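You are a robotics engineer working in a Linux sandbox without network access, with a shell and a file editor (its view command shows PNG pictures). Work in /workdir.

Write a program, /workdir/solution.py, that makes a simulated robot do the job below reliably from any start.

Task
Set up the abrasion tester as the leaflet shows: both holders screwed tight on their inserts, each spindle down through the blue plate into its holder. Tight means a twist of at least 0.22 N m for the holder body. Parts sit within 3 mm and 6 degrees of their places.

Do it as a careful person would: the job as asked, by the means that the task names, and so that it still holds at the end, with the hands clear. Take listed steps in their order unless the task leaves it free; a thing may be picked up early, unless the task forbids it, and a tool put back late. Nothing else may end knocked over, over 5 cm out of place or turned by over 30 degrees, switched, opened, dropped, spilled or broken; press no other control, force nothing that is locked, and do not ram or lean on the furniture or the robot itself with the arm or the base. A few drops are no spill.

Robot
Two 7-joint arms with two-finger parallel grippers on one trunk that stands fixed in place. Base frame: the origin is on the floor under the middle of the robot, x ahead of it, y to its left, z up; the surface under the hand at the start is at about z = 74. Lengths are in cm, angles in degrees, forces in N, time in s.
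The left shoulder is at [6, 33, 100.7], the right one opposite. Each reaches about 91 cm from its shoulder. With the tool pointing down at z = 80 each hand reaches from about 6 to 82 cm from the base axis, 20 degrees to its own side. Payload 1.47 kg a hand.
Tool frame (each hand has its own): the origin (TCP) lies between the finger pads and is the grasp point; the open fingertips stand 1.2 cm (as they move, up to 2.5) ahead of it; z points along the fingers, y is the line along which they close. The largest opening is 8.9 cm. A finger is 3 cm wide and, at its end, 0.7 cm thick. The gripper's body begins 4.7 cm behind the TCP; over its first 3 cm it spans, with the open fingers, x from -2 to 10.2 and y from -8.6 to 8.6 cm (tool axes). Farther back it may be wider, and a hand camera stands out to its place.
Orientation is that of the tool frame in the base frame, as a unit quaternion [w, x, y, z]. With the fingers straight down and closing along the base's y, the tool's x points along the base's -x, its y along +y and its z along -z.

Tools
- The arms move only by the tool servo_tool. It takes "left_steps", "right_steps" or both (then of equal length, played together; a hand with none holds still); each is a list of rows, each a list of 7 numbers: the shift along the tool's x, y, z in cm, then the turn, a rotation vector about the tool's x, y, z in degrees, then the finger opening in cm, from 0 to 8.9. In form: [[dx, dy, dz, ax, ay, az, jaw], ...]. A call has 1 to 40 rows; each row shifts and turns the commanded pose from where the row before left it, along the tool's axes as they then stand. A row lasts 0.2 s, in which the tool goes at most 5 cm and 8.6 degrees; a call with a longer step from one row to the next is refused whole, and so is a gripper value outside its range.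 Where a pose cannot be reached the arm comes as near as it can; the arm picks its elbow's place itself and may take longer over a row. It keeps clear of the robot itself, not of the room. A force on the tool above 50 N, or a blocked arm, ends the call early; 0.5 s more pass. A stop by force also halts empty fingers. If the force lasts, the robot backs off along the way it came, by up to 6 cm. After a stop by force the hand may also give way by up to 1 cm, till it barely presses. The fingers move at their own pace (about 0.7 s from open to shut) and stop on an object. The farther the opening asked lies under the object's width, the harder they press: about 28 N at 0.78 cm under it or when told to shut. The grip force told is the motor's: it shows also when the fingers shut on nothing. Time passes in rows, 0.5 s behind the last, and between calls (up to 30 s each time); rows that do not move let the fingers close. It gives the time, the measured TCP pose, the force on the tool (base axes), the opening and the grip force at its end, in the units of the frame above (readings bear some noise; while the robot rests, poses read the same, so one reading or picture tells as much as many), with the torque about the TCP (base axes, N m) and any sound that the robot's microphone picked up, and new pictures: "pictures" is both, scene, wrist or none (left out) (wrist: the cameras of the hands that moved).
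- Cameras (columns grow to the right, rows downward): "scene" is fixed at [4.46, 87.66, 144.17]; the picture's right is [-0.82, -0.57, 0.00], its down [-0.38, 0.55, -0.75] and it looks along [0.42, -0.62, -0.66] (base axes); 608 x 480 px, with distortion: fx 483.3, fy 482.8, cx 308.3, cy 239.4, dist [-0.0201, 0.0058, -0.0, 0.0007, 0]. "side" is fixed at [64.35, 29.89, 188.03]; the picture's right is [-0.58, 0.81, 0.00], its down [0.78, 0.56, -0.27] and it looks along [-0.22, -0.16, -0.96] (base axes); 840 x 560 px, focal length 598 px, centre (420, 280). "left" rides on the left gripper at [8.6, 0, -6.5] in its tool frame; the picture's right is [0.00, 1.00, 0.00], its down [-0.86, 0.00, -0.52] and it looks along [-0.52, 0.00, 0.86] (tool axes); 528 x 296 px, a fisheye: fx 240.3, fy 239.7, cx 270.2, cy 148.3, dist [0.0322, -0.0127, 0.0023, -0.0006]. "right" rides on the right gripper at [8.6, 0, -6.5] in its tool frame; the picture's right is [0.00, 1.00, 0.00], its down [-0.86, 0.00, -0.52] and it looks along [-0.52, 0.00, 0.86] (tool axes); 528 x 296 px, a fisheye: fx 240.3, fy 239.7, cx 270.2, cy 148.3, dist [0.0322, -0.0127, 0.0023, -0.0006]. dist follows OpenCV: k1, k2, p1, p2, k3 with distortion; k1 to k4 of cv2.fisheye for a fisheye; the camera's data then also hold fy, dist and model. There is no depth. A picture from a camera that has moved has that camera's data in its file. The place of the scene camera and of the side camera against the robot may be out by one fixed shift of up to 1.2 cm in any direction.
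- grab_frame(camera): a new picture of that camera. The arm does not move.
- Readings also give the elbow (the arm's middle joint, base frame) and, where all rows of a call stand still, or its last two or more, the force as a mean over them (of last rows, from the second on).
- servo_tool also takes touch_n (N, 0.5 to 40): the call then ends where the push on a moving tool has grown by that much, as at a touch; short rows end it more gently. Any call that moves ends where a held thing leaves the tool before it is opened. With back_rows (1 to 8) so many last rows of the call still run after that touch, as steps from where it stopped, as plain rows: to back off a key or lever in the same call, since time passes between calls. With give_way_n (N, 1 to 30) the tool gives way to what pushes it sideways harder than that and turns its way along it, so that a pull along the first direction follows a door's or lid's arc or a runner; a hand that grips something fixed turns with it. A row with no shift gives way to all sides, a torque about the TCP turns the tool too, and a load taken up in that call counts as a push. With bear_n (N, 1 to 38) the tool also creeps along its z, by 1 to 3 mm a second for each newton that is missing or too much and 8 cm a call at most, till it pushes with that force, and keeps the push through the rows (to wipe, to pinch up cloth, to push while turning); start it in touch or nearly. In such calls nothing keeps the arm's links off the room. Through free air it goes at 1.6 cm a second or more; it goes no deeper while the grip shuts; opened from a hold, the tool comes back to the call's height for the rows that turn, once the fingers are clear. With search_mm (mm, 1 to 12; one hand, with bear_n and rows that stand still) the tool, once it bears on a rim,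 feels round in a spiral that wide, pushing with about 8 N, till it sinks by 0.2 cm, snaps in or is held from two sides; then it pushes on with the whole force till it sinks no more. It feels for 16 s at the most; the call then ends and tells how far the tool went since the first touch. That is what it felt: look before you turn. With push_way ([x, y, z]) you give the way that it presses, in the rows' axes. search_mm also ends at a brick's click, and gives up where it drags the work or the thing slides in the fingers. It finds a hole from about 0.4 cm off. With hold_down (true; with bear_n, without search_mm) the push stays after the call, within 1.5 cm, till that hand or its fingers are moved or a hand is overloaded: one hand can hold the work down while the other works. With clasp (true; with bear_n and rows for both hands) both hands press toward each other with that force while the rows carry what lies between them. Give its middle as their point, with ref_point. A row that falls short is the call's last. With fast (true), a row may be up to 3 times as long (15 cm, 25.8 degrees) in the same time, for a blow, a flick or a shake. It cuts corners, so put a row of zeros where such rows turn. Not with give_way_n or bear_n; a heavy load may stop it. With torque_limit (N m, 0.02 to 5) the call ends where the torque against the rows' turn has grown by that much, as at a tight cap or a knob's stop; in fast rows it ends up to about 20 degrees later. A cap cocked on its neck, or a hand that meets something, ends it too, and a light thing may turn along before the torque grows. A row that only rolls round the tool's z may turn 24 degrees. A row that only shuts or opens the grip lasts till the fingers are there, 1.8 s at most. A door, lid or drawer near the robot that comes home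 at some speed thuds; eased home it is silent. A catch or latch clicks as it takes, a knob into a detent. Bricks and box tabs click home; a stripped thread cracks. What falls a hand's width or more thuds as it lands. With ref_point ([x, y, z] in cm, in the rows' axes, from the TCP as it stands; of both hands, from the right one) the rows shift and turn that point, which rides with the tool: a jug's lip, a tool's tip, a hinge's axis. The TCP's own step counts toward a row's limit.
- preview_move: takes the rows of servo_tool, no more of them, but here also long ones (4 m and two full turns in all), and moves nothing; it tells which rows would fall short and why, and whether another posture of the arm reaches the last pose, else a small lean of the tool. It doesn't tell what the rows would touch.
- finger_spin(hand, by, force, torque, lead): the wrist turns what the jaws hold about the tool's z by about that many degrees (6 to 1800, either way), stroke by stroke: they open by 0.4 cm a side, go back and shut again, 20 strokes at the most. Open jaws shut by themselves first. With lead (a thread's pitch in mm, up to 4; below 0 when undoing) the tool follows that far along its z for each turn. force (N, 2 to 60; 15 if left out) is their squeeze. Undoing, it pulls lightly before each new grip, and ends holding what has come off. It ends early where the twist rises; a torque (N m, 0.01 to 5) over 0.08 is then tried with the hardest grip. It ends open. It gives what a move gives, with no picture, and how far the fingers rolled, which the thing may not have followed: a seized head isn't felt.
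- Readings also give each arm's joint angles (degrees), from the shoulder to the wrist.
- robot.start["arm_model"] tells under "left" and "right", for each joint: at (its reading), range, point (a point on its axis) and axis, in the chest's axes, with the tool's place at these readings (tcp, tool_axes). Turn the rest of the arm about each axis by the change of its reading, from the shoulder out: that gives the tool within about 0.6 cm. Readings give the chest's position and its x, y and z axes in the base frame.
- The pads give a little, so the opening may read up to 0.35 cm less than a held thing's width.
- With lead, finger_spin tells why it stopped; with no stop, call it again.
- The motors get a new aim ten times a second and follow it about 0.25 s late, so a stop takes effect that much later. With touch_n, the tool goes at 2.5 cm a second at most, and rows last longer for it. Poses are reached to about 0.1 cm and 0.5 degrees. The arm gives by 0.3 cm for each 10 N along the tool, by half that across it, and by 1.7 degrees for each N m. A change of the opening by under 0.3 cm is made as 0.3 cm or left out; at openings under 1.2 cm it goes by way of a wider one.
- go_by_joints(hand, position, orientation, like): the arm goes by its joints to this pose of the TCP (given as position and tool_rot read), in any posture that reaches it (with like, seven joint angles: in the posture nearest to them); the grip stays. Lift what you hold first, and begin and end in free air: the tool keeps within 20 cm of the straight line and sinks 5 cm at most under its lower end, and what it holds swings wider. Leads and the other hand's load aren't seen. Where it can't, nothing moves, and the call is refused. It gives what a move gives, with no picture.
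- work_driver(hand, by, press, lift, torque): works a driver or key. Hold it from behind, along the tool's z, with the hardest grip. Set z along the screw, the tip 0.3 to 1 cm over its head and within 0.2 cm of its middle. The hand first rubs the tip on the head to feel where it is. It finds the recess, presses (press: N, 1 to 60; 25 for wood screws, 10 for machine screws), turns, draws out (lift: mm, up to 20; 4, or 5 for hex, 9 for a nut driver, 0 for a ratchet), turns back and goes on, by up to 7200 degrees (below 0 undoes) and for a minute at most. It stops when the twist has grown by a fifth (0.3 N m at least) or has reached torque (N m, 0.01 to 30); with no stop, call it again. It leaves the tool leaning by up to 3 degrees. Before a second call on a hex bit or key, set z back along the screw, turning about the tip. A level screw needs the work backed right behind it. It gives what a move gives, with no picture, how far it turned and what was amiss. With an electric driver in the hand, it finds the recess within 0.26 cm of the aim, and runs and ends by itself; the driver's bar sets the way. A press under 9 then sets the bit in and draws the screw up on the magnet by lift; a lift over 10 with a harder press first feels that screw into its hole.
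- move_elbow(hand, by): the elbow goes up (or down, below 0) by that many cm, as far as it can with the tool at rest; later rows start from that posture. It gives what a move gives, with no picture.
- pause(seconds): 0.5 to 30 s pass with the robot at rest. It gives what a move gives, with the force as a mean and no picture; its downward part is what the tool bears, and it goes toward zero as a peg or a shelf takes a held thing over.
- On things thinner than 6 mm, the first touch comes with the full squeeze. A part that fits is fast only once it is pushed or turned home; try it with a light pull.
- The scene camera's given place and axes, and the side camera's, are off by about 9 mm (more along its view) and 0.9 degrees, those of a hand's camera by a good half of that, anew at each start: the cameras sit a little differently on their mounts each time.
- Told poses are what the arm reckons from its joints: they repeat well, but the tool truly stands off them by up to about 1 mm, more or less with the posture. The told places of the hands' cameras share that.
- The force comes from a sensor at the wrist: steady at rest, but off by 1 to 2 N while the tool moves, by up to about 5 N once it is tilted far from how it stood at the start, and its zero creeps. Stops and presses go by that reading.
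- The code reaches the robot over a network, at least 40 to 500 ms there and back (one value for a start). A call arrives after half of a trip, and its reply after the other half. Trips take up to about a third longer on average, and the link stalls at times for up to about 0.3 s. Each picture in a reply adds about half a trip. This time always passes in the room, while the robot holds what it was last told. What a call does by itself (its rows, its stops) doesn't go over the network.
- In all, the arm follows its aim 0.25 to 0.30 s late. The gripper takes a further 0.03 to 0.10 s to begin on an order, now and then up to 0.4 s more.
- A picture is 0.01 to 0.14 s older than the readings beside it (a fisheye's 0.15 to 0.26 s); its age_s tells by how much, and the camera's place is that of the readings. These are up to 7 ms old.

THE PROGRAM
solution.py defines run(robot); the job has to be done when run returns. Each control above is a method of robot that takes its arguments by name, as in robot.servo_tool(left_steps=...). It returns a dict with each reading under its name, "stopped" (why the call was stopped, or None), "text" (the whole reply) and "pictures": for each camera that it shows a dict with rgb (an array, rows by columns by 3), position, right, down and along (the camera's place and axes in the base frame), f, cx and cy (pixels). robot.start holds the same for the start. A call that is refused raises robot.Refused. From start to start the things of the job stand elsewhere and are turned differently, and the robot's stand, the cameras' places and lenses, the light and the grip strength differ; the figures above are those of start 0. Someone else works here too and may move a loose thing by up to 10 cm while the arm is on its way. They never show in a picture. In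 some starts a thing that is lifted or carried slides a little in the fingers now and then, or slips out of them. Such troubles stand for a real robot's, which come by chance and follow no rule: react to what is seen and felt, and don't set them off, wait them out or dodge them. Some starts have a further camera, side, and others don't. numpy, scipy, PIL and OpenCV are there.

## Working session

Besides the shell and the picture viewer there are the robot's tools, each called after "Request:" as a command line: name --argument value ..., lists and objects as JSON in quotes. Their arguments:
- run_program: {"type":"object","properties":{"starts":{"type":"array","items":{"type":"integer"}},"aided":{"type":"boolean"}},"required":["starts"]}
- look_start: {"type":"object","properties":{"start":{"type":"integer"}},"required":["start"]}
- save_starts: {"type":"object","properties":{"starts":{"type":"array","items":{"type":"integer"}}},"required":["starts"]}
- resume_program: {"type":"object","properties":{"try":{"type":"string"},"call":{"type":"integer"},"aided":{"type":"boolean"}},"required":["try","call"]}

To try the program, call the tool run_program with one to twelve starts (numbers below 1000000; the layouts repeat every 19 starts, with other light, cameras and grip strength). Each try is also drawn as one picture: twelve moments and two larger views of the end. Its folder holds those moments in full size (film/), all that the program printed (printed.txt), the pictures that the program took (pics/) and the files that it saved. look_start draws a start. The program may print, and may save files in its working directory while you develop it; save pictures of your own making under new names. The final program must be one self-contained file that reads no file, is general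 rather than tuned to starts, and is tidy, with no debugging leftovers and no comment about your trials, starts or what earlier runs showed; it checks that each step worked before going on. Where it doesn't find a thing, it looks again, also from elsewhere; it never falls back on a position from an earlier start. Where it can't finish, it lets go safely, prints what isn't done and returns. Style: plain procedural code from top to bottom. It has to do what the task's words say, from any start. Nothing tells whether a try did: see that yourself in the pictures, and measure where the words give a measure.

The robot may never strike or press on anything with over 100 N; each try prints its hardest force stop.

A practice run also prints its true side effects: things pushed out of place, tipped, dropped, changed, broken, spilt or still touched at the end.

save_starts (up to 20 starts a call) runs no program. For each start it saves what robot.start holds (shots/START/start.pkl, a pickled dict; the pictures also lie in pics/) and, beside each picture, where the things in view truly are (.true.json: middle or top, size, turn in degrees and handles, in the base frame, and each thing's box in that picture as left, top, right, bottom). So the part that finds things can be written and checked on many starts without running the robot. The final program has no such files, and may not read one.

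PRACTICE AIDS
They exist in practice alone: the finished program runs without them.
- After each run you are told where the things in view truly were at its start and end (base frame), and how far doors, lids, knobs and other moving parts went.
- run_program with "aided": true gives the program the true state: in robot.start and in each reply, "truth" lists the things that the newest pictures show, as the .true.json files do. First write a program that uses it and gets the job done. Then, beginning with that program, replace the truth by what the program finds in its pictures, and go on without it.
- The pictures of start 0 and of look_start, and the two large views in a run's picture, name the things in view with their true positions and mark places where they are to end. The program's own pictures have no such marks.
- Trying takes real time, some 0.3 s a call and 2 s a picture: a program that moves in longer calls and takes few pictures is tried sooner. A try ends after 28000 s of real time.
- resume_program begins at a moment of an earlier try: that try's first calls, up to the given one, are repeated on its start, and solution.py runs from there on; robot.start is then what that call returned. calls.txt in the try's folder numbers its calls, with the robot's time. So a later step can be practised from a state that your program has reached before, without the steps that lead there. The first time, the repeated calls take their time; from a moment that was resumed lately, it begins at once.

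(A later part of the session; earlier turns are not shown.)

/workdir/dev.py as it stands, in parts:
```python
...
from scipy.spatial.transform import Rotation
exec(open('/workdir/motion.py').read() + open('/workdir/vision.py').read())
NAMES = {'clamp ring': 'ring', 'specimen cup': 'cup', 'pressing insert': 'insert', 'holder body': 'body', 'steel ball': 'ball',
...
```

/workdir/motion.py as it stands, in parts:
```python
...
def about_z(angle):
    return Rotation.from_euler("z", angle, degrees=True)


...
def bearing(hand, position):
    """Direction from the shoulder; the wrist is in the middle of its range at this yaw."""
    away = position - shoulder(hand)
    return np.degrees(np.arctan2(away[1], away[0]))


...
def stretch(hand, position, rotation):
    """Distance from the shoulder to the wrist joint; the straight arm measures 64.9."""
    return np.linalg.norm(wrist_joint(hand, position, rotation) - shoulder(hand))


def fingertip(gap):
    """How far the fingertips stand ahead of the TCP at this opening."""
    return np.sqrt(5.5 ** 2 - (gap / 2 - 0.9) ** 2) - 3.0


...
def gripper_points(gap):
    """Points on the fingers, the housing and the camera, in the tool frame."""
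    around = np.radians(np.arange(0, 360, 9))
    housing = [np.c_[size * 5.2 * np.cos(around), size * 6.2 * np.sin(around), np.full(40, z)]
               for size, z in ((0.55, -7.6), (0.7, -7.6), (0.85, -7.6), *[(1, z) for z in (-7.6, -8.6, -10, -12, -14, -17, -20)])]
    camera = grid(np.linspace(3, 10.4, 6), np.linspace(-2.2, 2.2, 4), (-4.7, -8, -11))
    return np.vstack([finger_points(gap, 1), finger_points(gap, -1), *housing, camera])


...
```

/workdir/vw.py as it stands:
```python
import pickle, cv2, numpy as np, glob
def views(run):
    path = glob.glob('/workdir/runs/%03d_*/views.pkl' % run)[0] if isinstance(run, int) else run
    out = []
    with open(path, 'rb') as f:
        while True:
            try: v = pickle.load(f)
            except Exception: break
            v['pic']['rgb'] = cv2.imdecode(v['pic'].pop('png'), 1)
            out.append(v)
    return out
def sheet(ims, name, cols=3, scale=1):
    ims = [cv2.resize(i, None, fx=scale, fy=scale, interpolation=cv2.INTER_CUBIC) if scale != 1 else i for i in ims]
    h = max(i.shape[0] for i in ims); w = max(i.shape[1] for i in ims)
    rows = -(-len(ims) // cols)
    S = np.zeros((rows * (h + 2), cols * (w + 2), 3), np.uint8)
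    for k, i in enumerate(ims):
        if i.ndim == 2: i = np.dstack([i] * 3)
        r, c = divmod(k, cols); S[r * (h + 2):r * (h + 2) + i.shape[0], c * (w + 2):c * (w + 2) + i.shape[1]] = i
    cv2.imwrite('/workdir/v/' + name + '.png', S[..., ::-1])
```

```bash
cd /workdir; cat vision.py
```

```text
# ---------------------------------------------------------------- cameras

def camera_of(view, correction=None):
    """Place and axes of a hand camera, corrected for how it sits on its mount."""
    correction = state["correction"][view["hand"]] if correction is None else correction
    axes = np.array([view["right"], view["down"], view["along"]])
    return view["position"] + correction[:3] @ axes, Rotation.from_rotvec(correction[3:], degrees=True).as_matrix() @ axes


def project(view, points, correction=None):
    place, axes = camera_of(view, correction)
    x, y, z = np.moveaxis((points - place) @ axes.T, -1, 0)
    aside = np.hypot(x, y) + 1e-9
    angle = np.minimum(np.arctan2(aside, z), 1.5)
    scale = angle * np.polyval([*view["dist"][::-1], 1], angle ** 2) / aside
    return np.stack([view["cx"] + view["f"] * scale * x, view["cy"] + view["fy"] * scale * y], -1)


def sample(image, pixels):
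    flat = pixels.reshape(-1, 2).astype(np.float32)
    rows = np.pad(flat, ((0, -len(flat) % 512), (0, 0))).reshape(-1, 512, 2)
    values = cv2.remap(image, rows, None, cv2.INTER_LINEAR).reshape(-1, *image.shape[2:])
    return values[:len(flat)].reshape(pixels.shape[:-1] + image.shape[2:])


def look(hand):
    view = {key: np.array(value) if isinstance(value, list) else value
            for key, value in state["robot"].grab_frame(camera=hand)["pictures"][hand].items()}
    view.update(hand=hand, tool=tool_pose(hand), gap=float(reading(hand, "finger_gap")))
    view["clear"] = clear_pixels(view)
    if hand in state["bench tint"]:
        view["colours"] = colours(view)
    return view


def clear_pixels(view):
    """1 where the picture shows the room, 0 on the fingers and outside the lens's circle."""
    height, width = view["rgb"].shape[:2]
    clear = np.zeros((height, width), np.float32)
    cv2.circle(clear, (round(view["cx"]), round(view["cy"])), round(1.03 * view["f"]), 1, -1)
    position, rotation = view["tool"]
    for side in (1, -1):
        sections = project(view, rotation.apply(finger_points(view["gap"], side)) + position).reshape(-1, 15, 2)
        for pair in zip(sections, sections[1:]):
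            cv2.fillConvexPoly(clear, cv2.convexHull(np.vstack(pair).round().astype(np.int32)), 0)
    margin = 7 if state["correction"][view["hand"]].any() else 41
    return cv2.erode(clear, np.ones((margin, margin)))


def masked(view, bodies, margin):
    """The view without the pixels that these convex bodies cover."""
    clear = view["clear"].copy()
    for points in bodies:
        shape = cv2.convexHull(project(view, points.reshape(-1, 3)).round().astype(np.int32))
        cv2.polylines(cv2.fillConvexPoly(clear, shape, 0), [shape], True, 0, margin)
    return dict(view, clear=clear)


def behind(view, thing):
    """The view without the pixels that this standing round part covers."""
    part = PARTS[thing["kind"]]
    rims = np.stack([circle(part["radius"] + 0.15, z)[:, 0] for z in (0, part["height"])], 1) + thing["at"]
    return masked(view, np.hstack([rims, np.roll(rims, 1, 0)]) if thing["kind"] == "ring" else [rims], 5)


def ramp(value, zero, one):
    return np.clip((value - zero) / (one - zero), 0, 1)


def tints(view):
    """Red and blue against green, and brightness, as logarithms."""
    red, green, blue = cv2.split(np.log(cv2.GaussianBlur(view["rgb"].astype(np.float32), (0, 0), 0.7) + 8))
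    return np.dstack([red - green, blue - green, green])


def bench_tint(views):
    pixels = np.vstack([tints(view).reshape(-1, 3) for view in views])
    pixels = pixels[(pixels[:, 1] < 0.25) & (pixels[:, 2] > 4.2)]
    return np.median(pixels[pixels[:, 0] < np.percentile(pixels[:, 0], 20) + 0.1], axis=0)


def colours(view):
    """How much each pixel is of each colour, judged against the bench's teal in the same camera."""
    warm, blue, light = cv2.split(tints(view) - state["bench tint"][view["hand"]])
    teal = ramp(np.hypot(warm, blue), 0.24, 0.08)
    grey = ramp(warm, 0.08, 0.24) * ramp(warm, 0.7, 0.55) * ramp(abs(blue), 0.42, 0.3)
    dark = grey * ramp(light, -0.3, -0.55)
    shiny = (1 - teal) * ramp(light, -0.55, -0.3)
    detail = abs(cv2.GaussianBlur(light, (0, 0), 0.7) - cv2.GaussianBlur(light, (0, 0), 2.5))
    maps = dict(teal=teal, other=1 - teal, grey=grey, dark=dark, shiny=shiny, dull=1 - shiny,
                white=grey * ramp(light, -0.3, 0), cloth=grey * ramp(blue, -0.12, -0.2),
                red=ramp(warm, 0.6, 0.95) * ramp(blue, -0.45, -0.25), brass=ramp(blue, -0.25, -0.5),
                blue=ramp(blue, 0.2, 0.4) * ramp(warm, 0.3, 0.15),
                busy=ramp(cv2.GaussianBlur(detail, (0, 0), 1.5), 0.012, 0.05))
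    maps["foam"] = maps["white"] * (1 - maps["cloth"])
    maps["steel"] = (np.prod([1 - maps[name] for name in ("teal", "cloth", "red", "brass", "blue")], axis=0)
                     * np.maximum(maps["busy"], 1 - maps["white"]))
    maps["plain"], maps["calm"] = 1 - maps["steel"], 1 - maps["busy"]
    return {name: (255 * share).astype(np.uint8) for name, share in maps.items()}


# ---------------------------------------------------------------- finding things by their colours

def patch(colour, height, outer, inner=0.0, x=0.0, y=0.0, half_x=0.0, half_y=0.0):
    """A level area of one colour: all points between two distances from a rectangle."""
    return colour, height, outer, inner, x, y, half_x, half_y


LOOKS = {
    "base": [patch("white", 3.4, 0.1, half_x=15, half_y=8.5), patch("teal", 0, 3.5, 1.5, half_x=15.8, half_y=9.3)]
    + [patch("cloth", 4.8, 4.5, x=x, y=y) for x, y in DISCS] + [patch("red", 9.0, 1.5, x=x, y=y) for x, y in CRANKS],
    "leaflet": [patch("white", 1.5, 0.1, x=1.8, half_x=1.2, half_y=20.5), patch("teal", 0, 0.1, x=-1.5, half_x=1.2, half_y=21)]
    + [patch("white", 1.5, 1, x=1.8, y=y) for y in (-20, 20)] + [patch("teal", 0, 1, x=1, y=y) for y in (-22.3, 22.3)],
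    "stand": [patch("dark", 0.6, 0.1, half_x=10.8, half_y=2.4), patch("teal", 0, 1.5, 0.4, half_x=11.2, half_y=2.8)]
    + [patch("busy", 9, 0.8, x=x) for x in SOCKETS],
    "plate": [patch("blue", 0.4, 0.1, y=0.8, half_x=9.8, half_y=5.4), patch("teal", 0, 0.5, y=7.6, half_x=12)]
    + [patch("brass", 2.2, 1.1, x=x, y=-2.9) for x in (-7.8, 7.8)] + [patch("blue", 0.4, 1.3, x=x, y=5) for x in (-11.3, 11.3)],
    "ring": [patch("other", 1.2, 6.0, 5.3), patch("teal", 0, 4.4), patch("teal", 0, 7.5, 6.8)],
    "weight": [patch("red", 2.7, 2.4, 1.9), patch("red", 2.7, 1.9, 0.8), patch("teal", 0, 4.6, 3.8)],
    "cup": [patch("red", 0.5, 1.5), patch("grey", 1.4, 2.4, 2.1)],
    "body": [patch("brass", 1.2, 2.1, 1.2), patch("brass", 3.0, 1.0), patch("teal", 0, 4, 3.2)],
    "insert": [patch("white", 0.4, 1.8), patch("teal", 0, 3.0, 2.3)],
    "ball": [patch("shiny", 1.2, 0.5), patch("shiny", 1.2, 0.8), patch("teal", 0, 6, 3)]
    + [patch("dull", 1.2, 0.4, x=x, y=y) for x in (-1.15, 1.15) for y in (-1.15, 1.15)],
}


def seen_from_above(views, ground, height, names):
    """Maps of these colours at one height; steep and near views count most."""
    totals, weights = dict.fromkeys(names, 0), 1e-4
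    points = ground + [0, 0, height]
    for view in views:
        pixels = project(view, points)
        away = camera_of(view)[0] - points
        distance = np.sqrt(np.einsum("...i,...i", away, away))
        weight = sample(view["clear"], pixels) * np.maximum(away[..., 2] / distance, 0) ** 5 * (30 / distance) ** 2
        totals = {name: total + weight * sample(view["colours"][name], pixels) for name, total in totals.items()}
        weights = weights + weight
    return {name: (total / weights / 255).astype(np.float32) for name, total in totals.items()}


def match(views, looks, centre, half_size, step, yaws=(0,)):
    """How well each place around the centre has these looks, and at which yaw."""
    margin = max(outer + np.hypot(abs(x) + hx, abs(y) + hy) for _, _, outer, _, x, y, hx, hy in looks)
    border, *halves = [round(half / step) for half in (margin, *np.add(half_size, margin))]
    ground = grid(*[step * np.arange(-n, n + 1) for n in halves], [0]).reshape(2 * halves[0] + 1, -1, 3) + centre
    window = grid(*[step * np.arange(-border, border + 1)] * 2, [0])
    maps = {height: seen_from_above(views, ground, height, {look[0] for look in looks if look[1] == height})
            for height in {look[1] for look in looks}}
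    scores = np.ones((len(yaws), *ground.shape[:2]), np.float32)
    for score, yaw in zip(scores, yaws):
        own = about_z(-yaw).apply(window)[:, :2]
        for colour, height, outer, inner, x, y, half_x, half_y in looks:
            distance = np.linalg.norm(np.maximum(abs(own - [x, y]) - [half_x, half_y], 0), axis=1)
            kernel = ramp(distance - outer, step / 2, -step / 2) * (ramp(distance - inner, -step / 2, step / 2) if inner else 1)
            kernel = (kernel / kernel.sum()).reshape(2 * border + 1, -1)
            score *= np.maximum(cv2.filter2D(maps[height][colour], -1, kernel), 0.01) ** (1 / len(looks))
    inside = (slice(border, -border),) * 2
    return ground[inside].reshape(-1, 3), scores.max(0)[inside].ravel(), np.array(yaws, float)[scores.argmax(0)[inside]].ravel()


def find_on_bench(views, kind, count, known, least=0.7, centre=BENCH_MIDDLE, half_size=BENCH_HALF_SIZE):
    """The best places for that kind of thing that lie clear of the things already known."""
    step, yaws = (0.6, np.arange(0, 360, 3)) if kind in ("base", "leaflet", "stand", "plate") else (0.25, [0])
    places, scores, yaws = match(views, LOOKS[kind], [*centre, BENCH], half_size, step, yaws)
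    taken = [b for thing in known for b in blocks_of(thing)[thing["kind"] == "stand":]]
    found = []
    while len(found) < count and scores.max() > least:
        best = scores.argmax()
        thing = dict(kind=kind, at=places[best].copy(), yaw=yaws[best], score=scores[best])
        scores[np.linalg.norm(places - places[best], axis=1) < 1.6 * PARTS.get(kind, PARTS["ring"])["radius"]] = 0
        if not taken or clearances(places[best][None], np.array(taken)).min() > 0.6:
            found.append(thing)
    for thing, stand in itertools.product(found, [t for t in known if t["kind"] == "stand"]):
        if clearances(thing["at"][None], np.array(blocks_of(stand))).min() <= 0:
            thing["at"][2] += STAND_TOP
    return found


# ---------------------------------------------------------------- measuring things by their edges

# The round parts as stacks of cylinders (radius, bottom, top), the rims of their bores (radius,
# height), and the height below which a part that stands in its place is hidden.
DRUMS = {
    "ring": [(5.98, 0.1, 1.42)],
    "cup": [(2.37, 0.13, 1.4)],
    "insert": [(1.88, 0.05, 0.55), (0.61, 0.55, 1.82)],
    "body": [(1.94, 0.12, 0.7), (2.14, 0.7, 1.91), (1.09, 1.91, 3.3)],
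    "ball": [(0.95, 0.0, 1.9)],
    "spindle": [(0.38, 0.05, 5.28), (0.98, 5.28, 6.2), (0.38, 6.2, 9.55)],
    "weight": [(2.49, 0.12, 2.72)],
}
BORES = {"ring": [(5.28, 1.37), (5.28, 0.05)], "cup": [(2.0, 1.31), (1.42, 0)],
         "body": [(0.57, 3.13), (0.65, 0.1)], "weight": [(0.44, 2.62), (0.44, 0.1)]}
HIDDEN_BELOW = dict(ring=1.0, insert=0.5, spindle=5.2)
PLATE_OUTLINE = [(12.8, 6.6), (12.8, 3.6), (10, -5), (1.8, -6.6), (-1.8, -6.6), (-10, -5), (-12.8, 3.6), (-12.8, 6.6)]


def circle(radius, height, x=0.0, y=0.0, middle=0.0, span=360.0):
    """Points along an arc, each with a second point a little farther on."""
    count = int(np.clip(radius * 20, 12, 72) * span / 360) + 1
    angles = np.radians(middle + span * ((np.arange(count) + 0.5) / count - 0.5))[:, None] + [0, 0.01]
    return np.stack([x + radius * np.cos(angles), y + radius * np.sin(angles), np.full_like(angles, height)], -1)


def line(start, end, count):
    steps = (np.arange(count)[:, None, None] + [[0.5], [0.51]]) / count
    return np.array(start) + steps * np.subtract(end, start)


def outline(corners, height):
    return np.vstack([line([*a, height], [*b, height], int(np.linalg.norm(np.subtract(a, b))) + 2)
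                      for a, b in zip(corners, corners[1:] + corners[:1])])


def drum(eye, radius, bottom, top, x=0.0, y=0.0):
    """The outline of an upright cylinder: the far half of its top and the near half of its bottom."""
    toward = np.degrees(np.arctan2(eye[1] - y, eye[0] - x))
    return np.vstack([circle(radius, top, x, y, toward + 180, 170), circle(radius, bottom, x, y, toward, 170)])


def slot(x, y, way):
    along, across = about_z(way).apply([[1.12, 0, 0], [0, 0.615, 0]])
    middle = np.array([x, y, 0.44])
    return np.vstack([line(middle - along + side * across, middle + along + side * across, 5) for side in (1, -1)]
                     + [circle(0.615, 0.44, *(middle + side * along)[:2], way + 90 - 90 * side, 180) for side in (1, -1)])


def hull(kind):
    """Points on the outside of a part, in its own frame."""
    if kind == "plate":
        return np.vstack([outline(PLATE_OUTLINE, 0)[:, 0], grid(np.linspace(-9, 9, 9), np.linspace(-4, 4, 5), [0])])
    return np.vstack([circle(radius, height)[::2, 0] for radius, bottom, top in DRUMS[kind] for height in (bottom, top)])


def round_edges(kind, eye):
    """The rims and flanks of a round part that the part itself does not hide."""
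    toward, away = np.degrees(np.arctan2(eye[1], eye[0])), np.hypot(*eye[:2]) + 1e-6
    pieces = [circle(radius, height) for radius, height in BORES.get(kind, []) if (eye[2] > height) == (height > 0.5)]
    for radius, bottom, top in DRUMS[kind]:
        half = np.degrees(np.arccos(min(radius / away, 1)))
        for height, faced in ((top, eye[2] > top), (bottom, eye[2] < bottom)):
            joined = any(wider > radius and low - 0.01 < height < high + 0.01 for wider, low, high in DRUMS[kind])
            if not joined and (faced or half > 40):
                pieces.append(circle(radius, height, middle=toward, span=360 if faced else 2 * half - 10))
        length = (top - bottom) * away / np.linalg.norm(eye)
        for side in (-half, half) if length > 0.35 else ():
            x, y, _ = about_z(toward + side).apply([radius, 0, 0])
            pieces.append(line([x, y, bottom], [x, y, top], int(3 * length) + 1))
    edges = np.vstack(pieces)
    rays = edges[:, :1] + np.linspace(0.01, 0.4, 60)[:, None] * (eye - edges[:, :1])
    hidden = [((np.hypot(rays[..., 0], rays[..., 1]) < radius - 0.04) & (rays[..., 2] > bottom) & (rays[..., 2] < top)).any(1)
              for radius, bottom, top in DRUMS[kind]]
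    return edges[~np.any(hidden, axis=0)]


def edges_of(kind, eye):
    """The edges that a thing shows to an eye, both in the thing's own frame."""
    if kind == "base":
        sides = [line([-14, y, 3.17], [14, y, 3.17], 24) for y in (-9.3, 9.3) if eye[1] / y < 0.8]
        ends = [line([x, -8, 3.17], [x, 8, 3.17], 14) for x in (-15.8, 15.8) if eye[0] / x < 0.9]
        return np.vstack(sides + ends + [circle(4.95, 4.8, x, y) for x, y in DISCS]
                         + [drum(eye, 1.27, 7.3, 8.4, x, y) for x, y in BALL_CUPS]
                         + [drum(eye, 1.47, 8.3, 9.15, x, y) for x, y in CRANKS]
< truncated lines 267-283 >
..., -1)] if slant(thing) < 1 else edges


def pixels_and_normals(view, edges, correction=None):
    pixels = project(view, edges, correction)
    along = pixels[..., 1, :] - pixels[..., 0, :]
    along /= np.linalg.norm(along, axis=-1, keepdims=True) + 1e-9
    return pixels[..., 0, :], along[..., ::-1] * [-1, 1]


def nearest_edges(view, edges, reach, correction):
    """For each point of the model, the strongest step in colour across it within reach (pixels)."""
    pixels, normals = pixels_and_normals(view, edges, correction)
    across = np.arange(-reach - 2, reach + 2.01, 0.25)
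    lanes = pixels[:, None] + across[:, None] * normals[:, None]
    profile = sum(sample(view["rgb"].astype(np.float32), lanes + k * normals[:, None, ::-1] * [1, -1]) for k in (-1, 0, 1)) / 3
    steps = 4 * np.linalg.norm(gaussian_filter1d(profile, 2.5, axis=1, order=1), axis=2)
    peaks = steps * (steps >= np.maximum(np.roll(steps, 1, 1), np.roll(steps, -1, 1)))
    best = 8 + np.argmax((peaks * np.exp(-0.5 * (across / reach) ** 2))[:, 8:-8], axis=1)
    before, peak, after = (steps[np.arange(len(best)), best + k] for k in (-1, 0, 1))
    found = (peaks[np.arange(len(best)), best] > 4) & (sample(view["clear"], pixels) > 0.9)
    offsets = across[best] + 0.125 * (before - after) / np.minimum(before - 2 * peak + after, -1e-6)
    return pixels + offsets[:, None] * normals, normals, found


def fit_edges(views, model, start, spread, reaches):
    """Adjusts the values until model(values, view), edges and a camera correction, lies on the pictures' edges.

    Returns the values and the share of the visible edge points that lie within a pixel of an edge."""
    values = np.array(start, float)
    for reach in reaches:
        targets = [nearest_edges(view, edges, reach, correction) for view in views for edges, correction in [model(values, view)]]

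        def misses(trial):
            return np.concatenate([np.sum((project(view, edges[:, 0], correction) - pixels) * normals, axis=1)[found]
                                   for view, (pixels, normals, found) in zip(views, targets)
                                   for edges, correction in [model(trial, view)]] + [0.3 * (trial - start) / spread])

        result = least_squares(misses, values, loss="cauchy", f_scale=max(0.5, reach / 4), max_nfev=12)
        values = result.x
    visible = sum(np.sum(sample(view["clear"], project(view, edges[:, 0], correction)) > 0.9)
                  for view in views for edges, correction in [model(values, view)])
    return values, np.sum(abs(result.fun[:-len(values)]) < 1) / max(visible, 20)


def edge_strength(views, edges, blur=0.9):
    """How clearly the pictures show these edges (0 to 1); each has its own, for any number of trial poses."""
    total, count = 0, 3 * len(views)
    for view, seen in zip(views, edges):
        smooth = cv2.GaussianBlur(view["rgb"].astype(np.float32), (0, 0), blur)
        pixels, normals = pixels_and_normals(view, seen)
        steps = np.linalg.norm(sample(smooth, pixels + blur * normals) - sample(smooth, pixels - blur * normals), axis=-1)
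        clear = sample(view["clear"], pixels)
        total, count = total + np.sum(clear * steps / (steps + 25), -1), count + clear.sum(-1)
    return total / count


def middle(kind):
    """The point of a thing's own frame about which its trial poses are turned."""
    return np.array([0, 0, dict(spindle=5.75, plate=0.3).get(kind, PARTS[kind]["height"] / 2 if kind in PARTS else 0)])


def posed(kind, centre, rotation):
    x, y, _ = rotation.apply([1, 0, 0])
    yaw = np.degrees(np.arctan2(y, x))
    return dict(kind=kind, at=centre - rotation.apply(middle(kind)), yaw=yaw, tilt=rotation * about_z(-yaw))


def freedoms(kind, standing=True):
    """Which of x, y, z, tilt x, tilt y and yaw have to be measured."""
    return [0, 1] + [2, 3, 4] * (not standing) + [5] * (kind == "plate")


def measure(views, thing, free, span=0.6):
    """Fits the free values of the thing's pose to the pictures; returns the thing as it is seen, with the share of its edges found."""
    kind = thing["kind"]
    shapes = {id(view): edges_in(view, thing) - middle(kind) for view in views}

    def pose(values):
        change = np.zeros(6)
        change[free] = values
        return placed_at(thing, middle(kind)) + change[:3], Rotation.from_rotvec(change[3:], degrees=True) * orientation(thing)

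    def model(values, view):
        centre, rotation = pose(values)
        return shapes[id(view)] @ rotation.as_matrix().T + centre, None

    steps = np.arange(-round(span / 0.05), round(span / 0.05) + 1) * 0.05
    shifts = grid(*[steps if axis in free and (axis < 2 or len(free) == 1) else [0] for axis in range(3)])
    strength = edge_strength(views, [model(0, view)[0] + shifts[:, None, None] for view in views])
    start = np.r_[shifts[np.argmax(strength - 0.05 * np.linalg.norm(shifts, axis=1))], 0, 0, 0][free]
    spread = np.array([0.3, 0.3, 0.3, 3, 3, 3])[free]
    values, share = fit_edges(views, model, start, spread, (8, 5, 3, 2) if kind == "plate" and span else (3, 2))
    return dict(posed(kind, *pose(values)), share=share)


def calibrate(views, base):
    """Finds the base's exact place together with how each camera sits on its mount."""
    shapes = {id(view): edges_in(view, base) for view in views}

    def model(values, view):
        edges = shapes[id(view)] @ about_z(values[2]).as_matrix().T + [*values[:2], BENCH]
        return edges, values[3:9] if view["hand"] == "left" else values[9:]

    start = np.r_[base["at"][:2], base["yaw"], state["correction"]["left"], state["correction"]["right"]]
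    values, share = fit_edges(views, model, start, 1.0, (16, 12, 8, 5, 4, 3))
    base.update(at=np.r_[values[:2], BENCH], yaw=values[2])
    state["correction"] = dict(left=values[3:9], right=values[9:])
    return share


# ---------------------------------------------------------------- finding a part however it lies

def band(colour, radius, *heights, facing=0):
    """Points of one colour around a part's axis; facing tells if they show only from above (1) or below (-1)."""
    around = np.arange(16) * 2.4
    return colour, np.c_[radius * np.cos(around), radius * np.sin(around), np.linspace(heights[0], heights[-1], 16)], facing


SKINS = {
    "ring": [band("steel", 5.6, 0.4, 1.1), band("steel", -5.6, 0.4, 1.1)],
    "cup": [band("steel", 2.2, 0.7), band("plain", 3.2, 0.7), band("red", 1.0, 0.6, facing=1), band("red", 0.9, 0, facing=-1)],
    "insert": [band("foam", 1.3, 0.55, facing=1), band("foam", 0.3, 1.2, facing=1), band("brass", 1.3, 0, facing=-1)],
    "body": [band("brass", 1.7, 0.3, 1.7), band("brass", 0.7, 2.2, 3)],
    "ball": [band("steel", 0.5, 0.95), band("busy", 0.5, 0.95), band("shiny", 0.4, 0.95), band("calm", 2.0, 0.95)],
    "plate": [("blue", grid(np.linspace(-9.5, 9.5, 4), (-4.5, -2, 2, 6), [0.3]), 0)],
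    "spindle": [band("steel", 0, 6.7, 9.3), band("dark", 0.6, 5.75), band("plain", 1.4, -1, 10.6), band("steel", 0, 0.3, 4.8)],
    "weight": [band("red", 2.0, 0.4, 2.3)],
}
SURROUNDS = ("plain", "calm")


def in_poses(points, centres, turns):
    return points @ turns.transpose(0, 2, 1) + centres[:, None]


def skin_match(views, kind, centres, turns):
    """How well the pictures have the part's colours, for each trial pose (0 to 1)."""
    logarithms, weights = 0, 1e-3
    for colour, points, facing in SKINS[kind]:
        points = in_poses(points - middle(kind), centres, turns)
        total, count = 0, 1e-3
        for view in views:
            toward = camera_of(view)[0] - centres
            shows = ramp(facing * np.sum(turns[:, :, 2] * toward, 1) / np.linalg.norm(toward, axis=1), 0.2, 0.5) if facing else 1
            pixels = project(view, points)
            clear = sample(view["clear"], pixels)
            total = total + shows * np.mean(clear * sample(view["colours"][colour], pixels), 1) / 255
            count = count + shows * clear.mean(1)
        weight = np.minimum(count, 1) if facing else 1
        logarithms = logarithms + weight * np.log(total / np.maximum(count, 0.01 if facing else len(views) / 2) + 0.05)
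        weights = weights + weight
    return np.exp(logarithms / weights)


def edge_match(views, kind, centres, turns, blur):
    """How well the pictures have the part's edges, for each trial pose (0 to 1)."""
    slopes = np.radians(np.arange(-90, 91, 10))
    table = [edges_of(kind, middle(kind) + 25 * np.array([np.cos(slope), 0, np.sin(slope)])) - middle(kind) for slope in slopes]
    table = np.array([edges[np.linspace(0, len(edges) - 1, 56).astype(int)] for edges in table])
    trials = []
    for view in views:
        x, y, z = np.einsum("nji,nj->in", turns, camera_of(view)[0] - centres)
        rows = np.round(np.degrees(np.arctan2(z, np.hypot(x, y))) / 10).astype(int) + 9
        facing = turns if kind == "plate" else turns @ Rotation.from_euler("z", np.arctan2(y, x)[:, None]).as_matrix()
        trials.append(in_poses(table[rows].reshape(len(centres), -1, 3), centres, facing).reshape(len(centres), -1, 2, 3))
    return edge_strength(views, trials, blur)


def height_map(thing, centre):
    """The height of what lies around the centre, in cells of 0.25 cm; once as it is, once without its margins."""
    cells = np.arange(-30, 30.1, 0.25)
    blocks = obstacles(without=thing)
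    inside = distances_in_plan(grid(cells, cells, [0]) + centre, blocks) <= 0
    heights = np.max(np.where(inside, blocks[:, 2], BENCH), axis=1).reshape(len(cells), -1).astype(np.float32)
    return dict(corner=centre[:2] - 30, outer=heights, inner=cv2.erode(heights, np.ones((7, 7))))


def height_under(ground, points, which="outer"):
    return sample(ground[which], ((points[..., :2] - ground["corner"])[..., ::-1] * 4).round())


def off_leaflet(points, kind):
    """Tells at which points the middle of a part can be: the leaflet only pictures the parts."""
    allowed = np.ones(len(points), bool)
    for leaflet in things_of("leaflet"):
        x, y, _ = about_z(-leaflet["yaw"]).apply(points - leaflet["at"]).T
        allowed &= (x < 0.3 + PARTS[kind]["radius"] / 2) | (abs(y) > 22)
    return allowed


def first_guesses(views, thing, centre, ground, random):
    """Trial poses near the centre: standing on whatever is there, and lying any way where the colours are right."""
    kind, count = thing["kind"], 30000
    floor = grid(*[np.arange(-13, 13.1, 0.33)] * 2, [0]) + centre
    floor = np.unique(np.vstack([np.c_[floor[:, :2], height_under(ground, floor, which)] for which in ("outer", "inner")]), axis=0)
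    standing = floor + middle(kind), Rotation.concatenate([about_z(thing["yaw"])] * len(floor))
    if kind == "ball":
        return standing
    if kind in ("ring", "plate"):
        spreads = np.array([[12, 12, 15], [50, 50, 15] if kind == "ring" else [20, 20, 35]])[np.arange(count) % 2]
        rotations = Rotation.from_rotvec(random.normal(0, spreads), degrees=True) * about_z(thing["yaw"])
        centres = centre + random.normal(0, 5, (count, 3))
        points = in_poses(hull(kind)[::2] - middle(kind), centres, rotations.as_matrix())
        centres[:, 2] += np.max(height_under(ground, points) - points[..., 2], axis=1) + random.normal(0, 0.5, count)
    else:
        cloud, weights = np.vstack([floor + [0, 0, up] for up in np.arange(0.9, 7, 0.6)]), 1
        for view in views:
            own = [colour for colour, _, _ in SKINS[kind] if colour not in SURROUNDS] if kind != "spindle" else ["dark"]
            colour = cv2.GaussianBlur(np.max([view["colours"][name] for name in own], axis=0), (0, 0), 2) / 255
            likely = (colour * np.sqrt(cv2.GaussianBlur(view["colours"]["busy"], (0, 0), 6) / 255) - 0.25) * view["clear"]
            weights = weights * (sample(likely, project(view, cloud)) + 0.27) ** (6 / len(views))
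        centres = cloud[random.choice(len(cloud), count, p=weights / weights.sum())] + random.uniform(-0.2, 0.2, (count, 3))
        rotations = Rotation.random(count, random)
    return np.vstack([standing[0], centres]), Rotation.concatenate([standing[1], rotations])


def best_distinct(centres, rotations, values, count):
    order = np.argsort(-values)
    cells = np.c_[centres / 1.5, rotations.as_matrix()[:, :, 2] * 1.5].round()[order]
    return order[np.sort(np.unique(cells, axis=0, return_index=True)[1])][:count]


def likely_poses(views, thing, centre):
    """The few poses near the centre that fit the pictures best, found by trying, keeping and varying."""
    kind, random, ground = thing["kind"], np.random.default_rng(0), height_map(thing, centre)
    inside = np.vstack([points for colour, points, _ in SKINS[kind] if colour not in SURROUNDS]) - middle(kind)
    size = max(np.linalg.norm(inside, axis=1).max(), 1.5)
    twins = [placed_at(other, middle(kind)) for other in things_of(kind) if other is not thing]

    def merits(centres, rotations, blur=None):
        turns = rotations.as_matrix()
        points = in_poses(inside, centres, turns)
        free = np.mean(points[..., 2] > height_under(ground, points, "inner") - 0.2, axis=1)
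        free *= off_leaflet(centres, kind) & (np.linalg.norm((centres - centre)[:, :2], axis=1) < 16)
        for twin in twins:
            free *= np.linalg.norm(centres - twin, axis=1) > max(PARTS[kind]["radius"] / 2, 1.5)
        edges = edge_match(views, kind, centres, turns, blur) if blur else 1
        return skin_match(views, kind, centres, turns) * edges * free ** 2 * (1 + 0.08 * (turns[:, 2, 2] > 0.9999))

    centres, rotations = first_guesses(views, thing, centre, ground, random)
    kept = np.argsort(-merits(centres, rotations))[:9000]
    centres, rotations = centres[kept], rotations[kept]
    values = merits(centres, rotations, 2.5)
    for count, spread, blur in ((200, 0.6, 2.5), (120, 0.4, 2.5), (60, 0.3, 2), (40, 0.25, 1.5), (30, 0.15, 1.5),
                                (20, 0.12, 1.2), (12, 0.08, 1), (8, 0.05, 1)):
        kept = np.repeat(best_distinct(centres, rotations, values, count), 2400 // count)
        changes = random.normal(0, spread, (len(kept), 6))
        changes[::2400 // count] = 0
        changes[::3, 3:] = 0
        changes[:, 2:] *= kind != "ball"
        centres, rotations = centres[kept] + changes[:, :3], Rotation.from_rotvec(changes[:, 3:] / size) * rotations[kept]
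        values = merits(centres, rotations, blur)
    return [posed(kind, centres[k], rotations[k]) for k in best_distinct(centres, rotations, values, 5)]


def evidence(views, seen):
    """How sure it is that a measured part is really there (0 to 1); less can be asked of a spindle in a dark socket."""
    kind = seen["kind"]
    skin = skin_match(views, kind, placed_at(seen, middle(kind))[None], orientation(seen).as_matrix()[None])[0]
    edges = edge_strength(views, [edges_in(view, seen) @ orientation(seen).as_matrix().T + seen["at"] for view in views], 1.0)
    return (skin * edges * seen["share"]) ** (1 / 3) * (1.15 if kind == "spindle" and slant(seen) < 5 else 1)
```

```bash
cd /workdir; cat survey.py
```

```text
# ---------------------------------------------------------------- surveying the bench

def camera_over(hand, point, yaw, lean, distance):
    """The TCP's place when the camera looks at the point from that far."""
    picture = state["robot"].start["pictures"][hand]
    w, x, y, z = state["robot"].start[hand + "_tool_rot"]
    into_tool = Rotation.from_quat([x, y, z, w]).inv()
    seen = np.array(picture["position"]) + distance * np.array(picture["along"]) - state["robot"].start[hand + "_position"]
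    return point - attitude(yaw, lean).apply(into_tool.apply(seen))


def view_of(hand, point, turn, lean, distance):
    """A picture of that point, from as near to the wanted pose as the arm comes."""
    yaw = bearing(hand, point) + turn
    position = camera_over(hand, point, yaw, lean, distance)
    position[2] = max(position[2], BENCH + 16)
    outward = about_z(bearing(hand, point)).apply([1, 0, 0])
    while stretch(hand, position, attitude(yaw, lean)) > 61:
        position -= outward
    while stretch(hand, position, attitude(yaw, lean)) < 22:
        position += outward
    position[2] = max(position[2], clear_height(hand, position, attitude(yaw, lean)))
    with suppress(Trouble):
        travel(hand, position, yaw, lean)
    return look(hand)


def sweep(shift=0.0):
    """Pictures of the whole bench from straight above."""
    views = []
    for hand, spots in (("right", [(40, -28), (72, -28), (70, 2), (40, 2)]), ("left", [(40, 28), (72, 28), (70, 60), (40, 60)])):
        take_turn(hand)
        state["jaw"][hand] = 8.9
        for x, y in spots:
            point = np.array([x - shift, y + shift, BENCH])
            views.append(view_of(hand, point, -bearing(hand, point), 31, 40))
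        if hand not in state["bench tint"]:
            state["bench tint"][hand] = bench_tint(views[-4:])
    for view in views:
        view["colours"] = colours(view)
    return views


def views_of_base(hand, base):
    take_turn(hand)
    poses = (0, 31, 24), (0, 0, 24), (75, 10, 24), (140, 0, 30), (140, -12, 25), (-75, 10, 24), (-140, 0, 24)
    return [view_of(hand, placed_at(base, [0, 0, 6]), *pose) for pose in poses]


def take_stock(views):
    """Lists all that stands on the bench; returns the kinds of which something is missing."""
    known, missing = things_of("base"), []
    for kind, count in COUNTS.items():
        found = find_on_bench(views, kind, count, known)
        known += found
        missing += [kind] * (count - len(found))
    state["things"] = known
    return missing


def spindles_in_stand():
    return [dict(kind="spindle", at=placed_at(stand, [x, 0, STAND_TOP]), yaw=0.0) for stand in things_of("stand") for x in SOCKETS]


def survey():
    """Finds the base, calibrates both hand cameras on it, and finds everything else."""
    views = []
    for shift in SWEEP_SHIFTS:
        views += sweep(shift)
        state["things"] = find_on_bench(views, "base", 1, [], 0.45)
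        if state["things"]:
            base = state["things"][0]
            for kind in ("leaflet", "stand"):
                state["things"] += find_on_bench(views, kind, 1, state["things"])
            if calibrate(views + views_of_base("left", base) + views_of_base("right", base), base) > 0.6:
                break
    else:
        raise GiveUp("the tester's base was not found")
    for view in views:
        view["clear"] = clear_pixels(view)
    for shift in SWEEP_SHIFTS[1:]:
        if not take_stock(views):
            break
        views += sweep(shift)
    else:
        take_stock(views)
    state["first views"] = views
    state["first places"] = [thing["at"].copy() for thing in state["things"] if thing["kind"] in PARTS]
    state["things"] += spindles_in_stand()


# ---------------------------------------------------------------- finding a lost part

def search_near(thing, point, goals):
    """Looks at a place from four sides; returns the best sighting of the part there."""
    kind, hand = thing["kind"], HANDS[int(point[1] < 0)]
    take_turn(hand)
    state["jaw"][hand] = 8.9
    point, blocks = np.r_[point[:2], BENCH], obstacles(without=thing)
    top = np.max(blocks[:, 2], where=distances_in_plan(point[None], blocks)[0] < 2, initial=BENCH)
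    target = np.r_[point[:2], min(top, BENCH + 8)]
    views = [view_of(hand, target, turn, lean, 28) for turn, lean in ((100, 0), (0, 15), (-80, 0), (-150, 0))]
    standing = [dict(goal, kind=kind) for goal in goals]
    if kind == "plate":
        standing += find_on_bench(views, kind, 1, [], centre=point[:2], half_size=(14, 14))
    if kind == "spindle":
        twins = [other["at"] for other in things_of(kind) if other is not thing]
        standing += [guess for guess in spindles_in_stand() if all(np.linalg.norm(guess["at"] - twin) > 2 for twin in twins)]
    sightings = [measure(views, guess, freedoms(kind), 0.5) for guess in standing]
    sightings += [measure(views, guess, freedoms(kind, standing=kind == "ball"), 0) for guess in likely_poses(views, thing, point)]
    return surest([dict(seen, evidence=evidence(views, seen)) for seen in sightings])


def surest(sightings):
    return max(sightings, key=lambda seen: seen["evidence"])


def corners_of(block):
    x, y, top, yaw, half_x, half_y, radius = block
    rim = np.vstack([circle(radius, 0, *corner)[:, 0] for corner in itertools.product((-half_x, half_x), (-half_y, half_y))])
    return np.vstack([about_z(yaw).apply(rim) + [x, y, z] for z in (BENCH, top)])


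def stray_places(views, thing):
    """Places where the bench was bare at first and something unknown lies now."""
    bodies = [corners_of(block) for block in obstacles(without=thing)[:-len(HANDS)]]
    area = [*BENCH_MIDDLE, BENCH], BENCH_HALF_SIZE, 0.4
    places, scores, _ = match([masked(view, bodies, 1) for view in views], [patch("other", 1.0, 0.8), patch("teal", 0, 6, 3)], *area)
    scores = scores ** 2 * np.maximum(match(state["first views"], [patch("teal", 1.0, 0.8)], *area)[1], 0.4) * off_leaflet(places, thing["kind"])
    found = []
    while len(found) < 4 and scores.max() > 0.2:
        found.append(places[scores.argmax()])
        scores[np.linalg.norm(places - found[-1], axis=1) < 9] = 0
    return found


def places_to_search(thing, sightings):
    """Where the part was last, the best sighting so far, whatever is new on the bench, and the base."""
    yield thing["at"]
    if sightings[0]["evidence"] > 0.55:
        yield sightings[0]["at"]
    for shift in SWEEP_SHIFTS:
        yield from stray_places(sweep(shift), thing)
        yield from placed_at(things_of("base")[0], [[8, shift, 0], [-8, shift, 0]])


def at_rest(thing, seen, goals):
    """Tidies a sighting: rings and weights stand on either end, and what all but stands does so on what is under it."""
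    kind, centre = seen["kind"], placed_at(seen, middle(seen["kind"]))
    if kind in ("ring", "weight") and slant(seen) > 90:
        seen = posed(kind, centre, orientation(seen) * attitude(0))
    if slant(seen) < (5 if kind in ("ring", "plate") else 8):
        seen, blocks = posed(kind, centre, about_z(seen["yaw"])), obstacles(without=thing)
        levels = np.r_[BENCH, blocks[distances_in_plan(centre[None], blocks)[0] < PARTS[kind]["radius"], 2],
                       [goal["at"][2] for goal in goals if np.linalg.norm((goal["at"] - centre)[:2]) < 1]]
        level = levels[np.argmin(abs(levels - seen["at"][2]))]
        if abs(level - seen["at"][2]) < 0.35:
            seen["at"][2] = level
    return {key: seen[key] for key in ("at", "yaw", "tilt")}


def find_again(thing, goals):
    """Looks for a part until it is seen for sure; the longer that takes, the less sureness is asked."""
    sightings = []
    for point in places_to_search(thing, sightings):
        sightings.append(search_near(thing, point, goals))
        if surest(sightings)["evidence"] > max(0.7 - 0.02 * len(sightings), 0.6):
            thing.update(at_rest(thing, surest(sightings), goals))
            return
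    raise GiveUp(f"one {thing['kind']} is nowhere to be seen")
```

```bash
cd /workdir; python - <<'E'
from vw import *
V=views('/workdir/runs/043_start109/views.pkl')
S=[v for v in V if v['tag']=='look_down_on']
sel=S[-14:-10]+S[-4:-2]
print([(v['hand'],v['call']) for v in sel])
sheet([v['pic']['rgb'] for v in sel],'a',cols=2,scale=1.5)
E
```

```text
[('right', 794), ('right', 797), ('right', 816), ('right', 819), ('left', 893), ('left', 896)]
```

View /workdir/v/a.png

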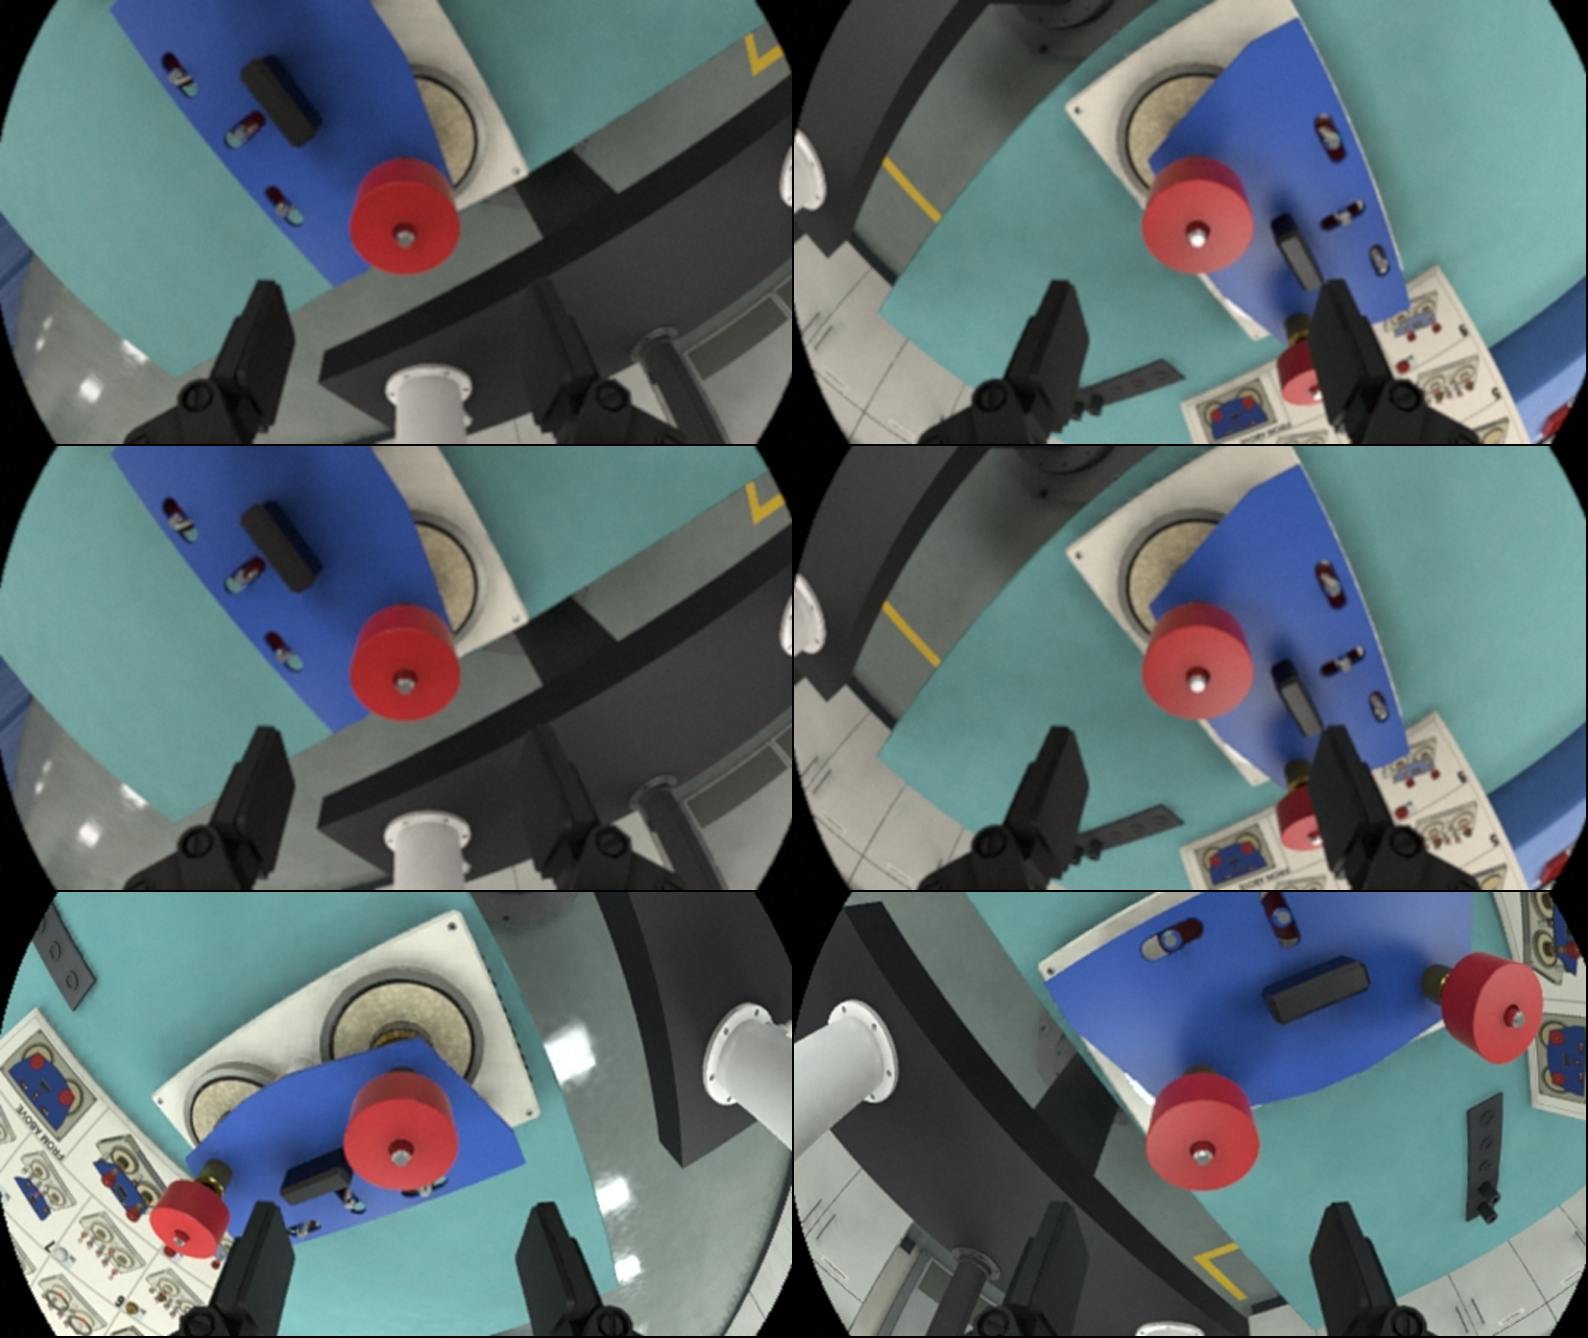

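```bash
cd /workdir; python - <<'E'
import re
m=open('motion.py').read()
m=m.replace("size * 5.2 * np.cos(around), size * 6.2 * np.sin(around)","size * 5.6 * np.cos(around), size * 6.5 * np.sin(around)")
m=m.replace('''def fingertip(gap):''','''def within_reach(hand, position, rotation, longest):
    """The place, shifted toward the shoulder or away from it until the arm is neither stretched nor folded up."""
    outward = about_z(bearing(hand, position)).apply([0.2, 0, 0])
    for _ in range(150):
        reach = stretch(hand, position, rotation)
        if 15 < reach < longest:
            break
        position = position + (outward if reach <= 15 else -outward)
    return position


def fingertip(gap):''')
open('motion.py','w').write(m)
E
grep -n "within_reach" motion.py; cat mock.py | head -60
```

```text
149:def within_reach(hand, position, rotation, longest):
# dry run of the centring code against logged pictures and an ideal arm
import sys, pickle, glob, numpy as np
from vw import *
import solution as S
from scipy.spatial.transform import Rotation
V=views('runs/042_start96/views.pkl'); v=V[-1]
class Robot:
    Refused=ValueError
    start=pickle.load(open('shots/1/start.pkl','rb'))
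    def __init__(s):
        s.r=dict(s.start); s.r.update(stopped=None,text='')
    def servo_tool(s,left_steps=None,right_steps=None,**k):
        h='left' if left_steps else 'right'; w,x,y,z=s.r[h+'_tool_rot']; R=Rotation.from_quat([x,y,z,w]); p=np.array(s.r[h+'_position'],float)
        for row in left_steps or right_steps:
            assert np.linalg.norm(row[:3])<5.01 and (np.linalg.norm(row[3:6])<8.6 or abs(row[5])<24), row
            p=p+R.apply(row[:3]); R=R*Rotation.from_rotvec(row[3:6],degrees=True)
        x,y,z,w=R.as_quat(); s.r=dict(s.r); s.r[h+'_tool_rot']=[w,x,y,z]; s.r[h+'_position']=p; s.r[h+'_finger_gap']=max(row[6],5.0); s.r[h+'_grasp_force']=20*(row[6]<5)
        j=list(s.r[h+'_joint angles']); j[2]=j[4]=0; s.r[h+'_joint angles']=j
        return s.r
    def move_elbow(s,**k): return s.r
    go_by_joints=move_elbow
    def grab_frame(s,camera): return dict(pictures={camera:dict(v['pic'])},truth=v['truth'])
r=Robot(); S.state.update(v['state']); S.state.update(robot=r,reply=r.r)
for t in S.things_of('weight'): t['set']=True
try: S.centre_both('weight')
except S.GiveUp as e: print(e)
print(open('out.txt').read()[-1500:])
```

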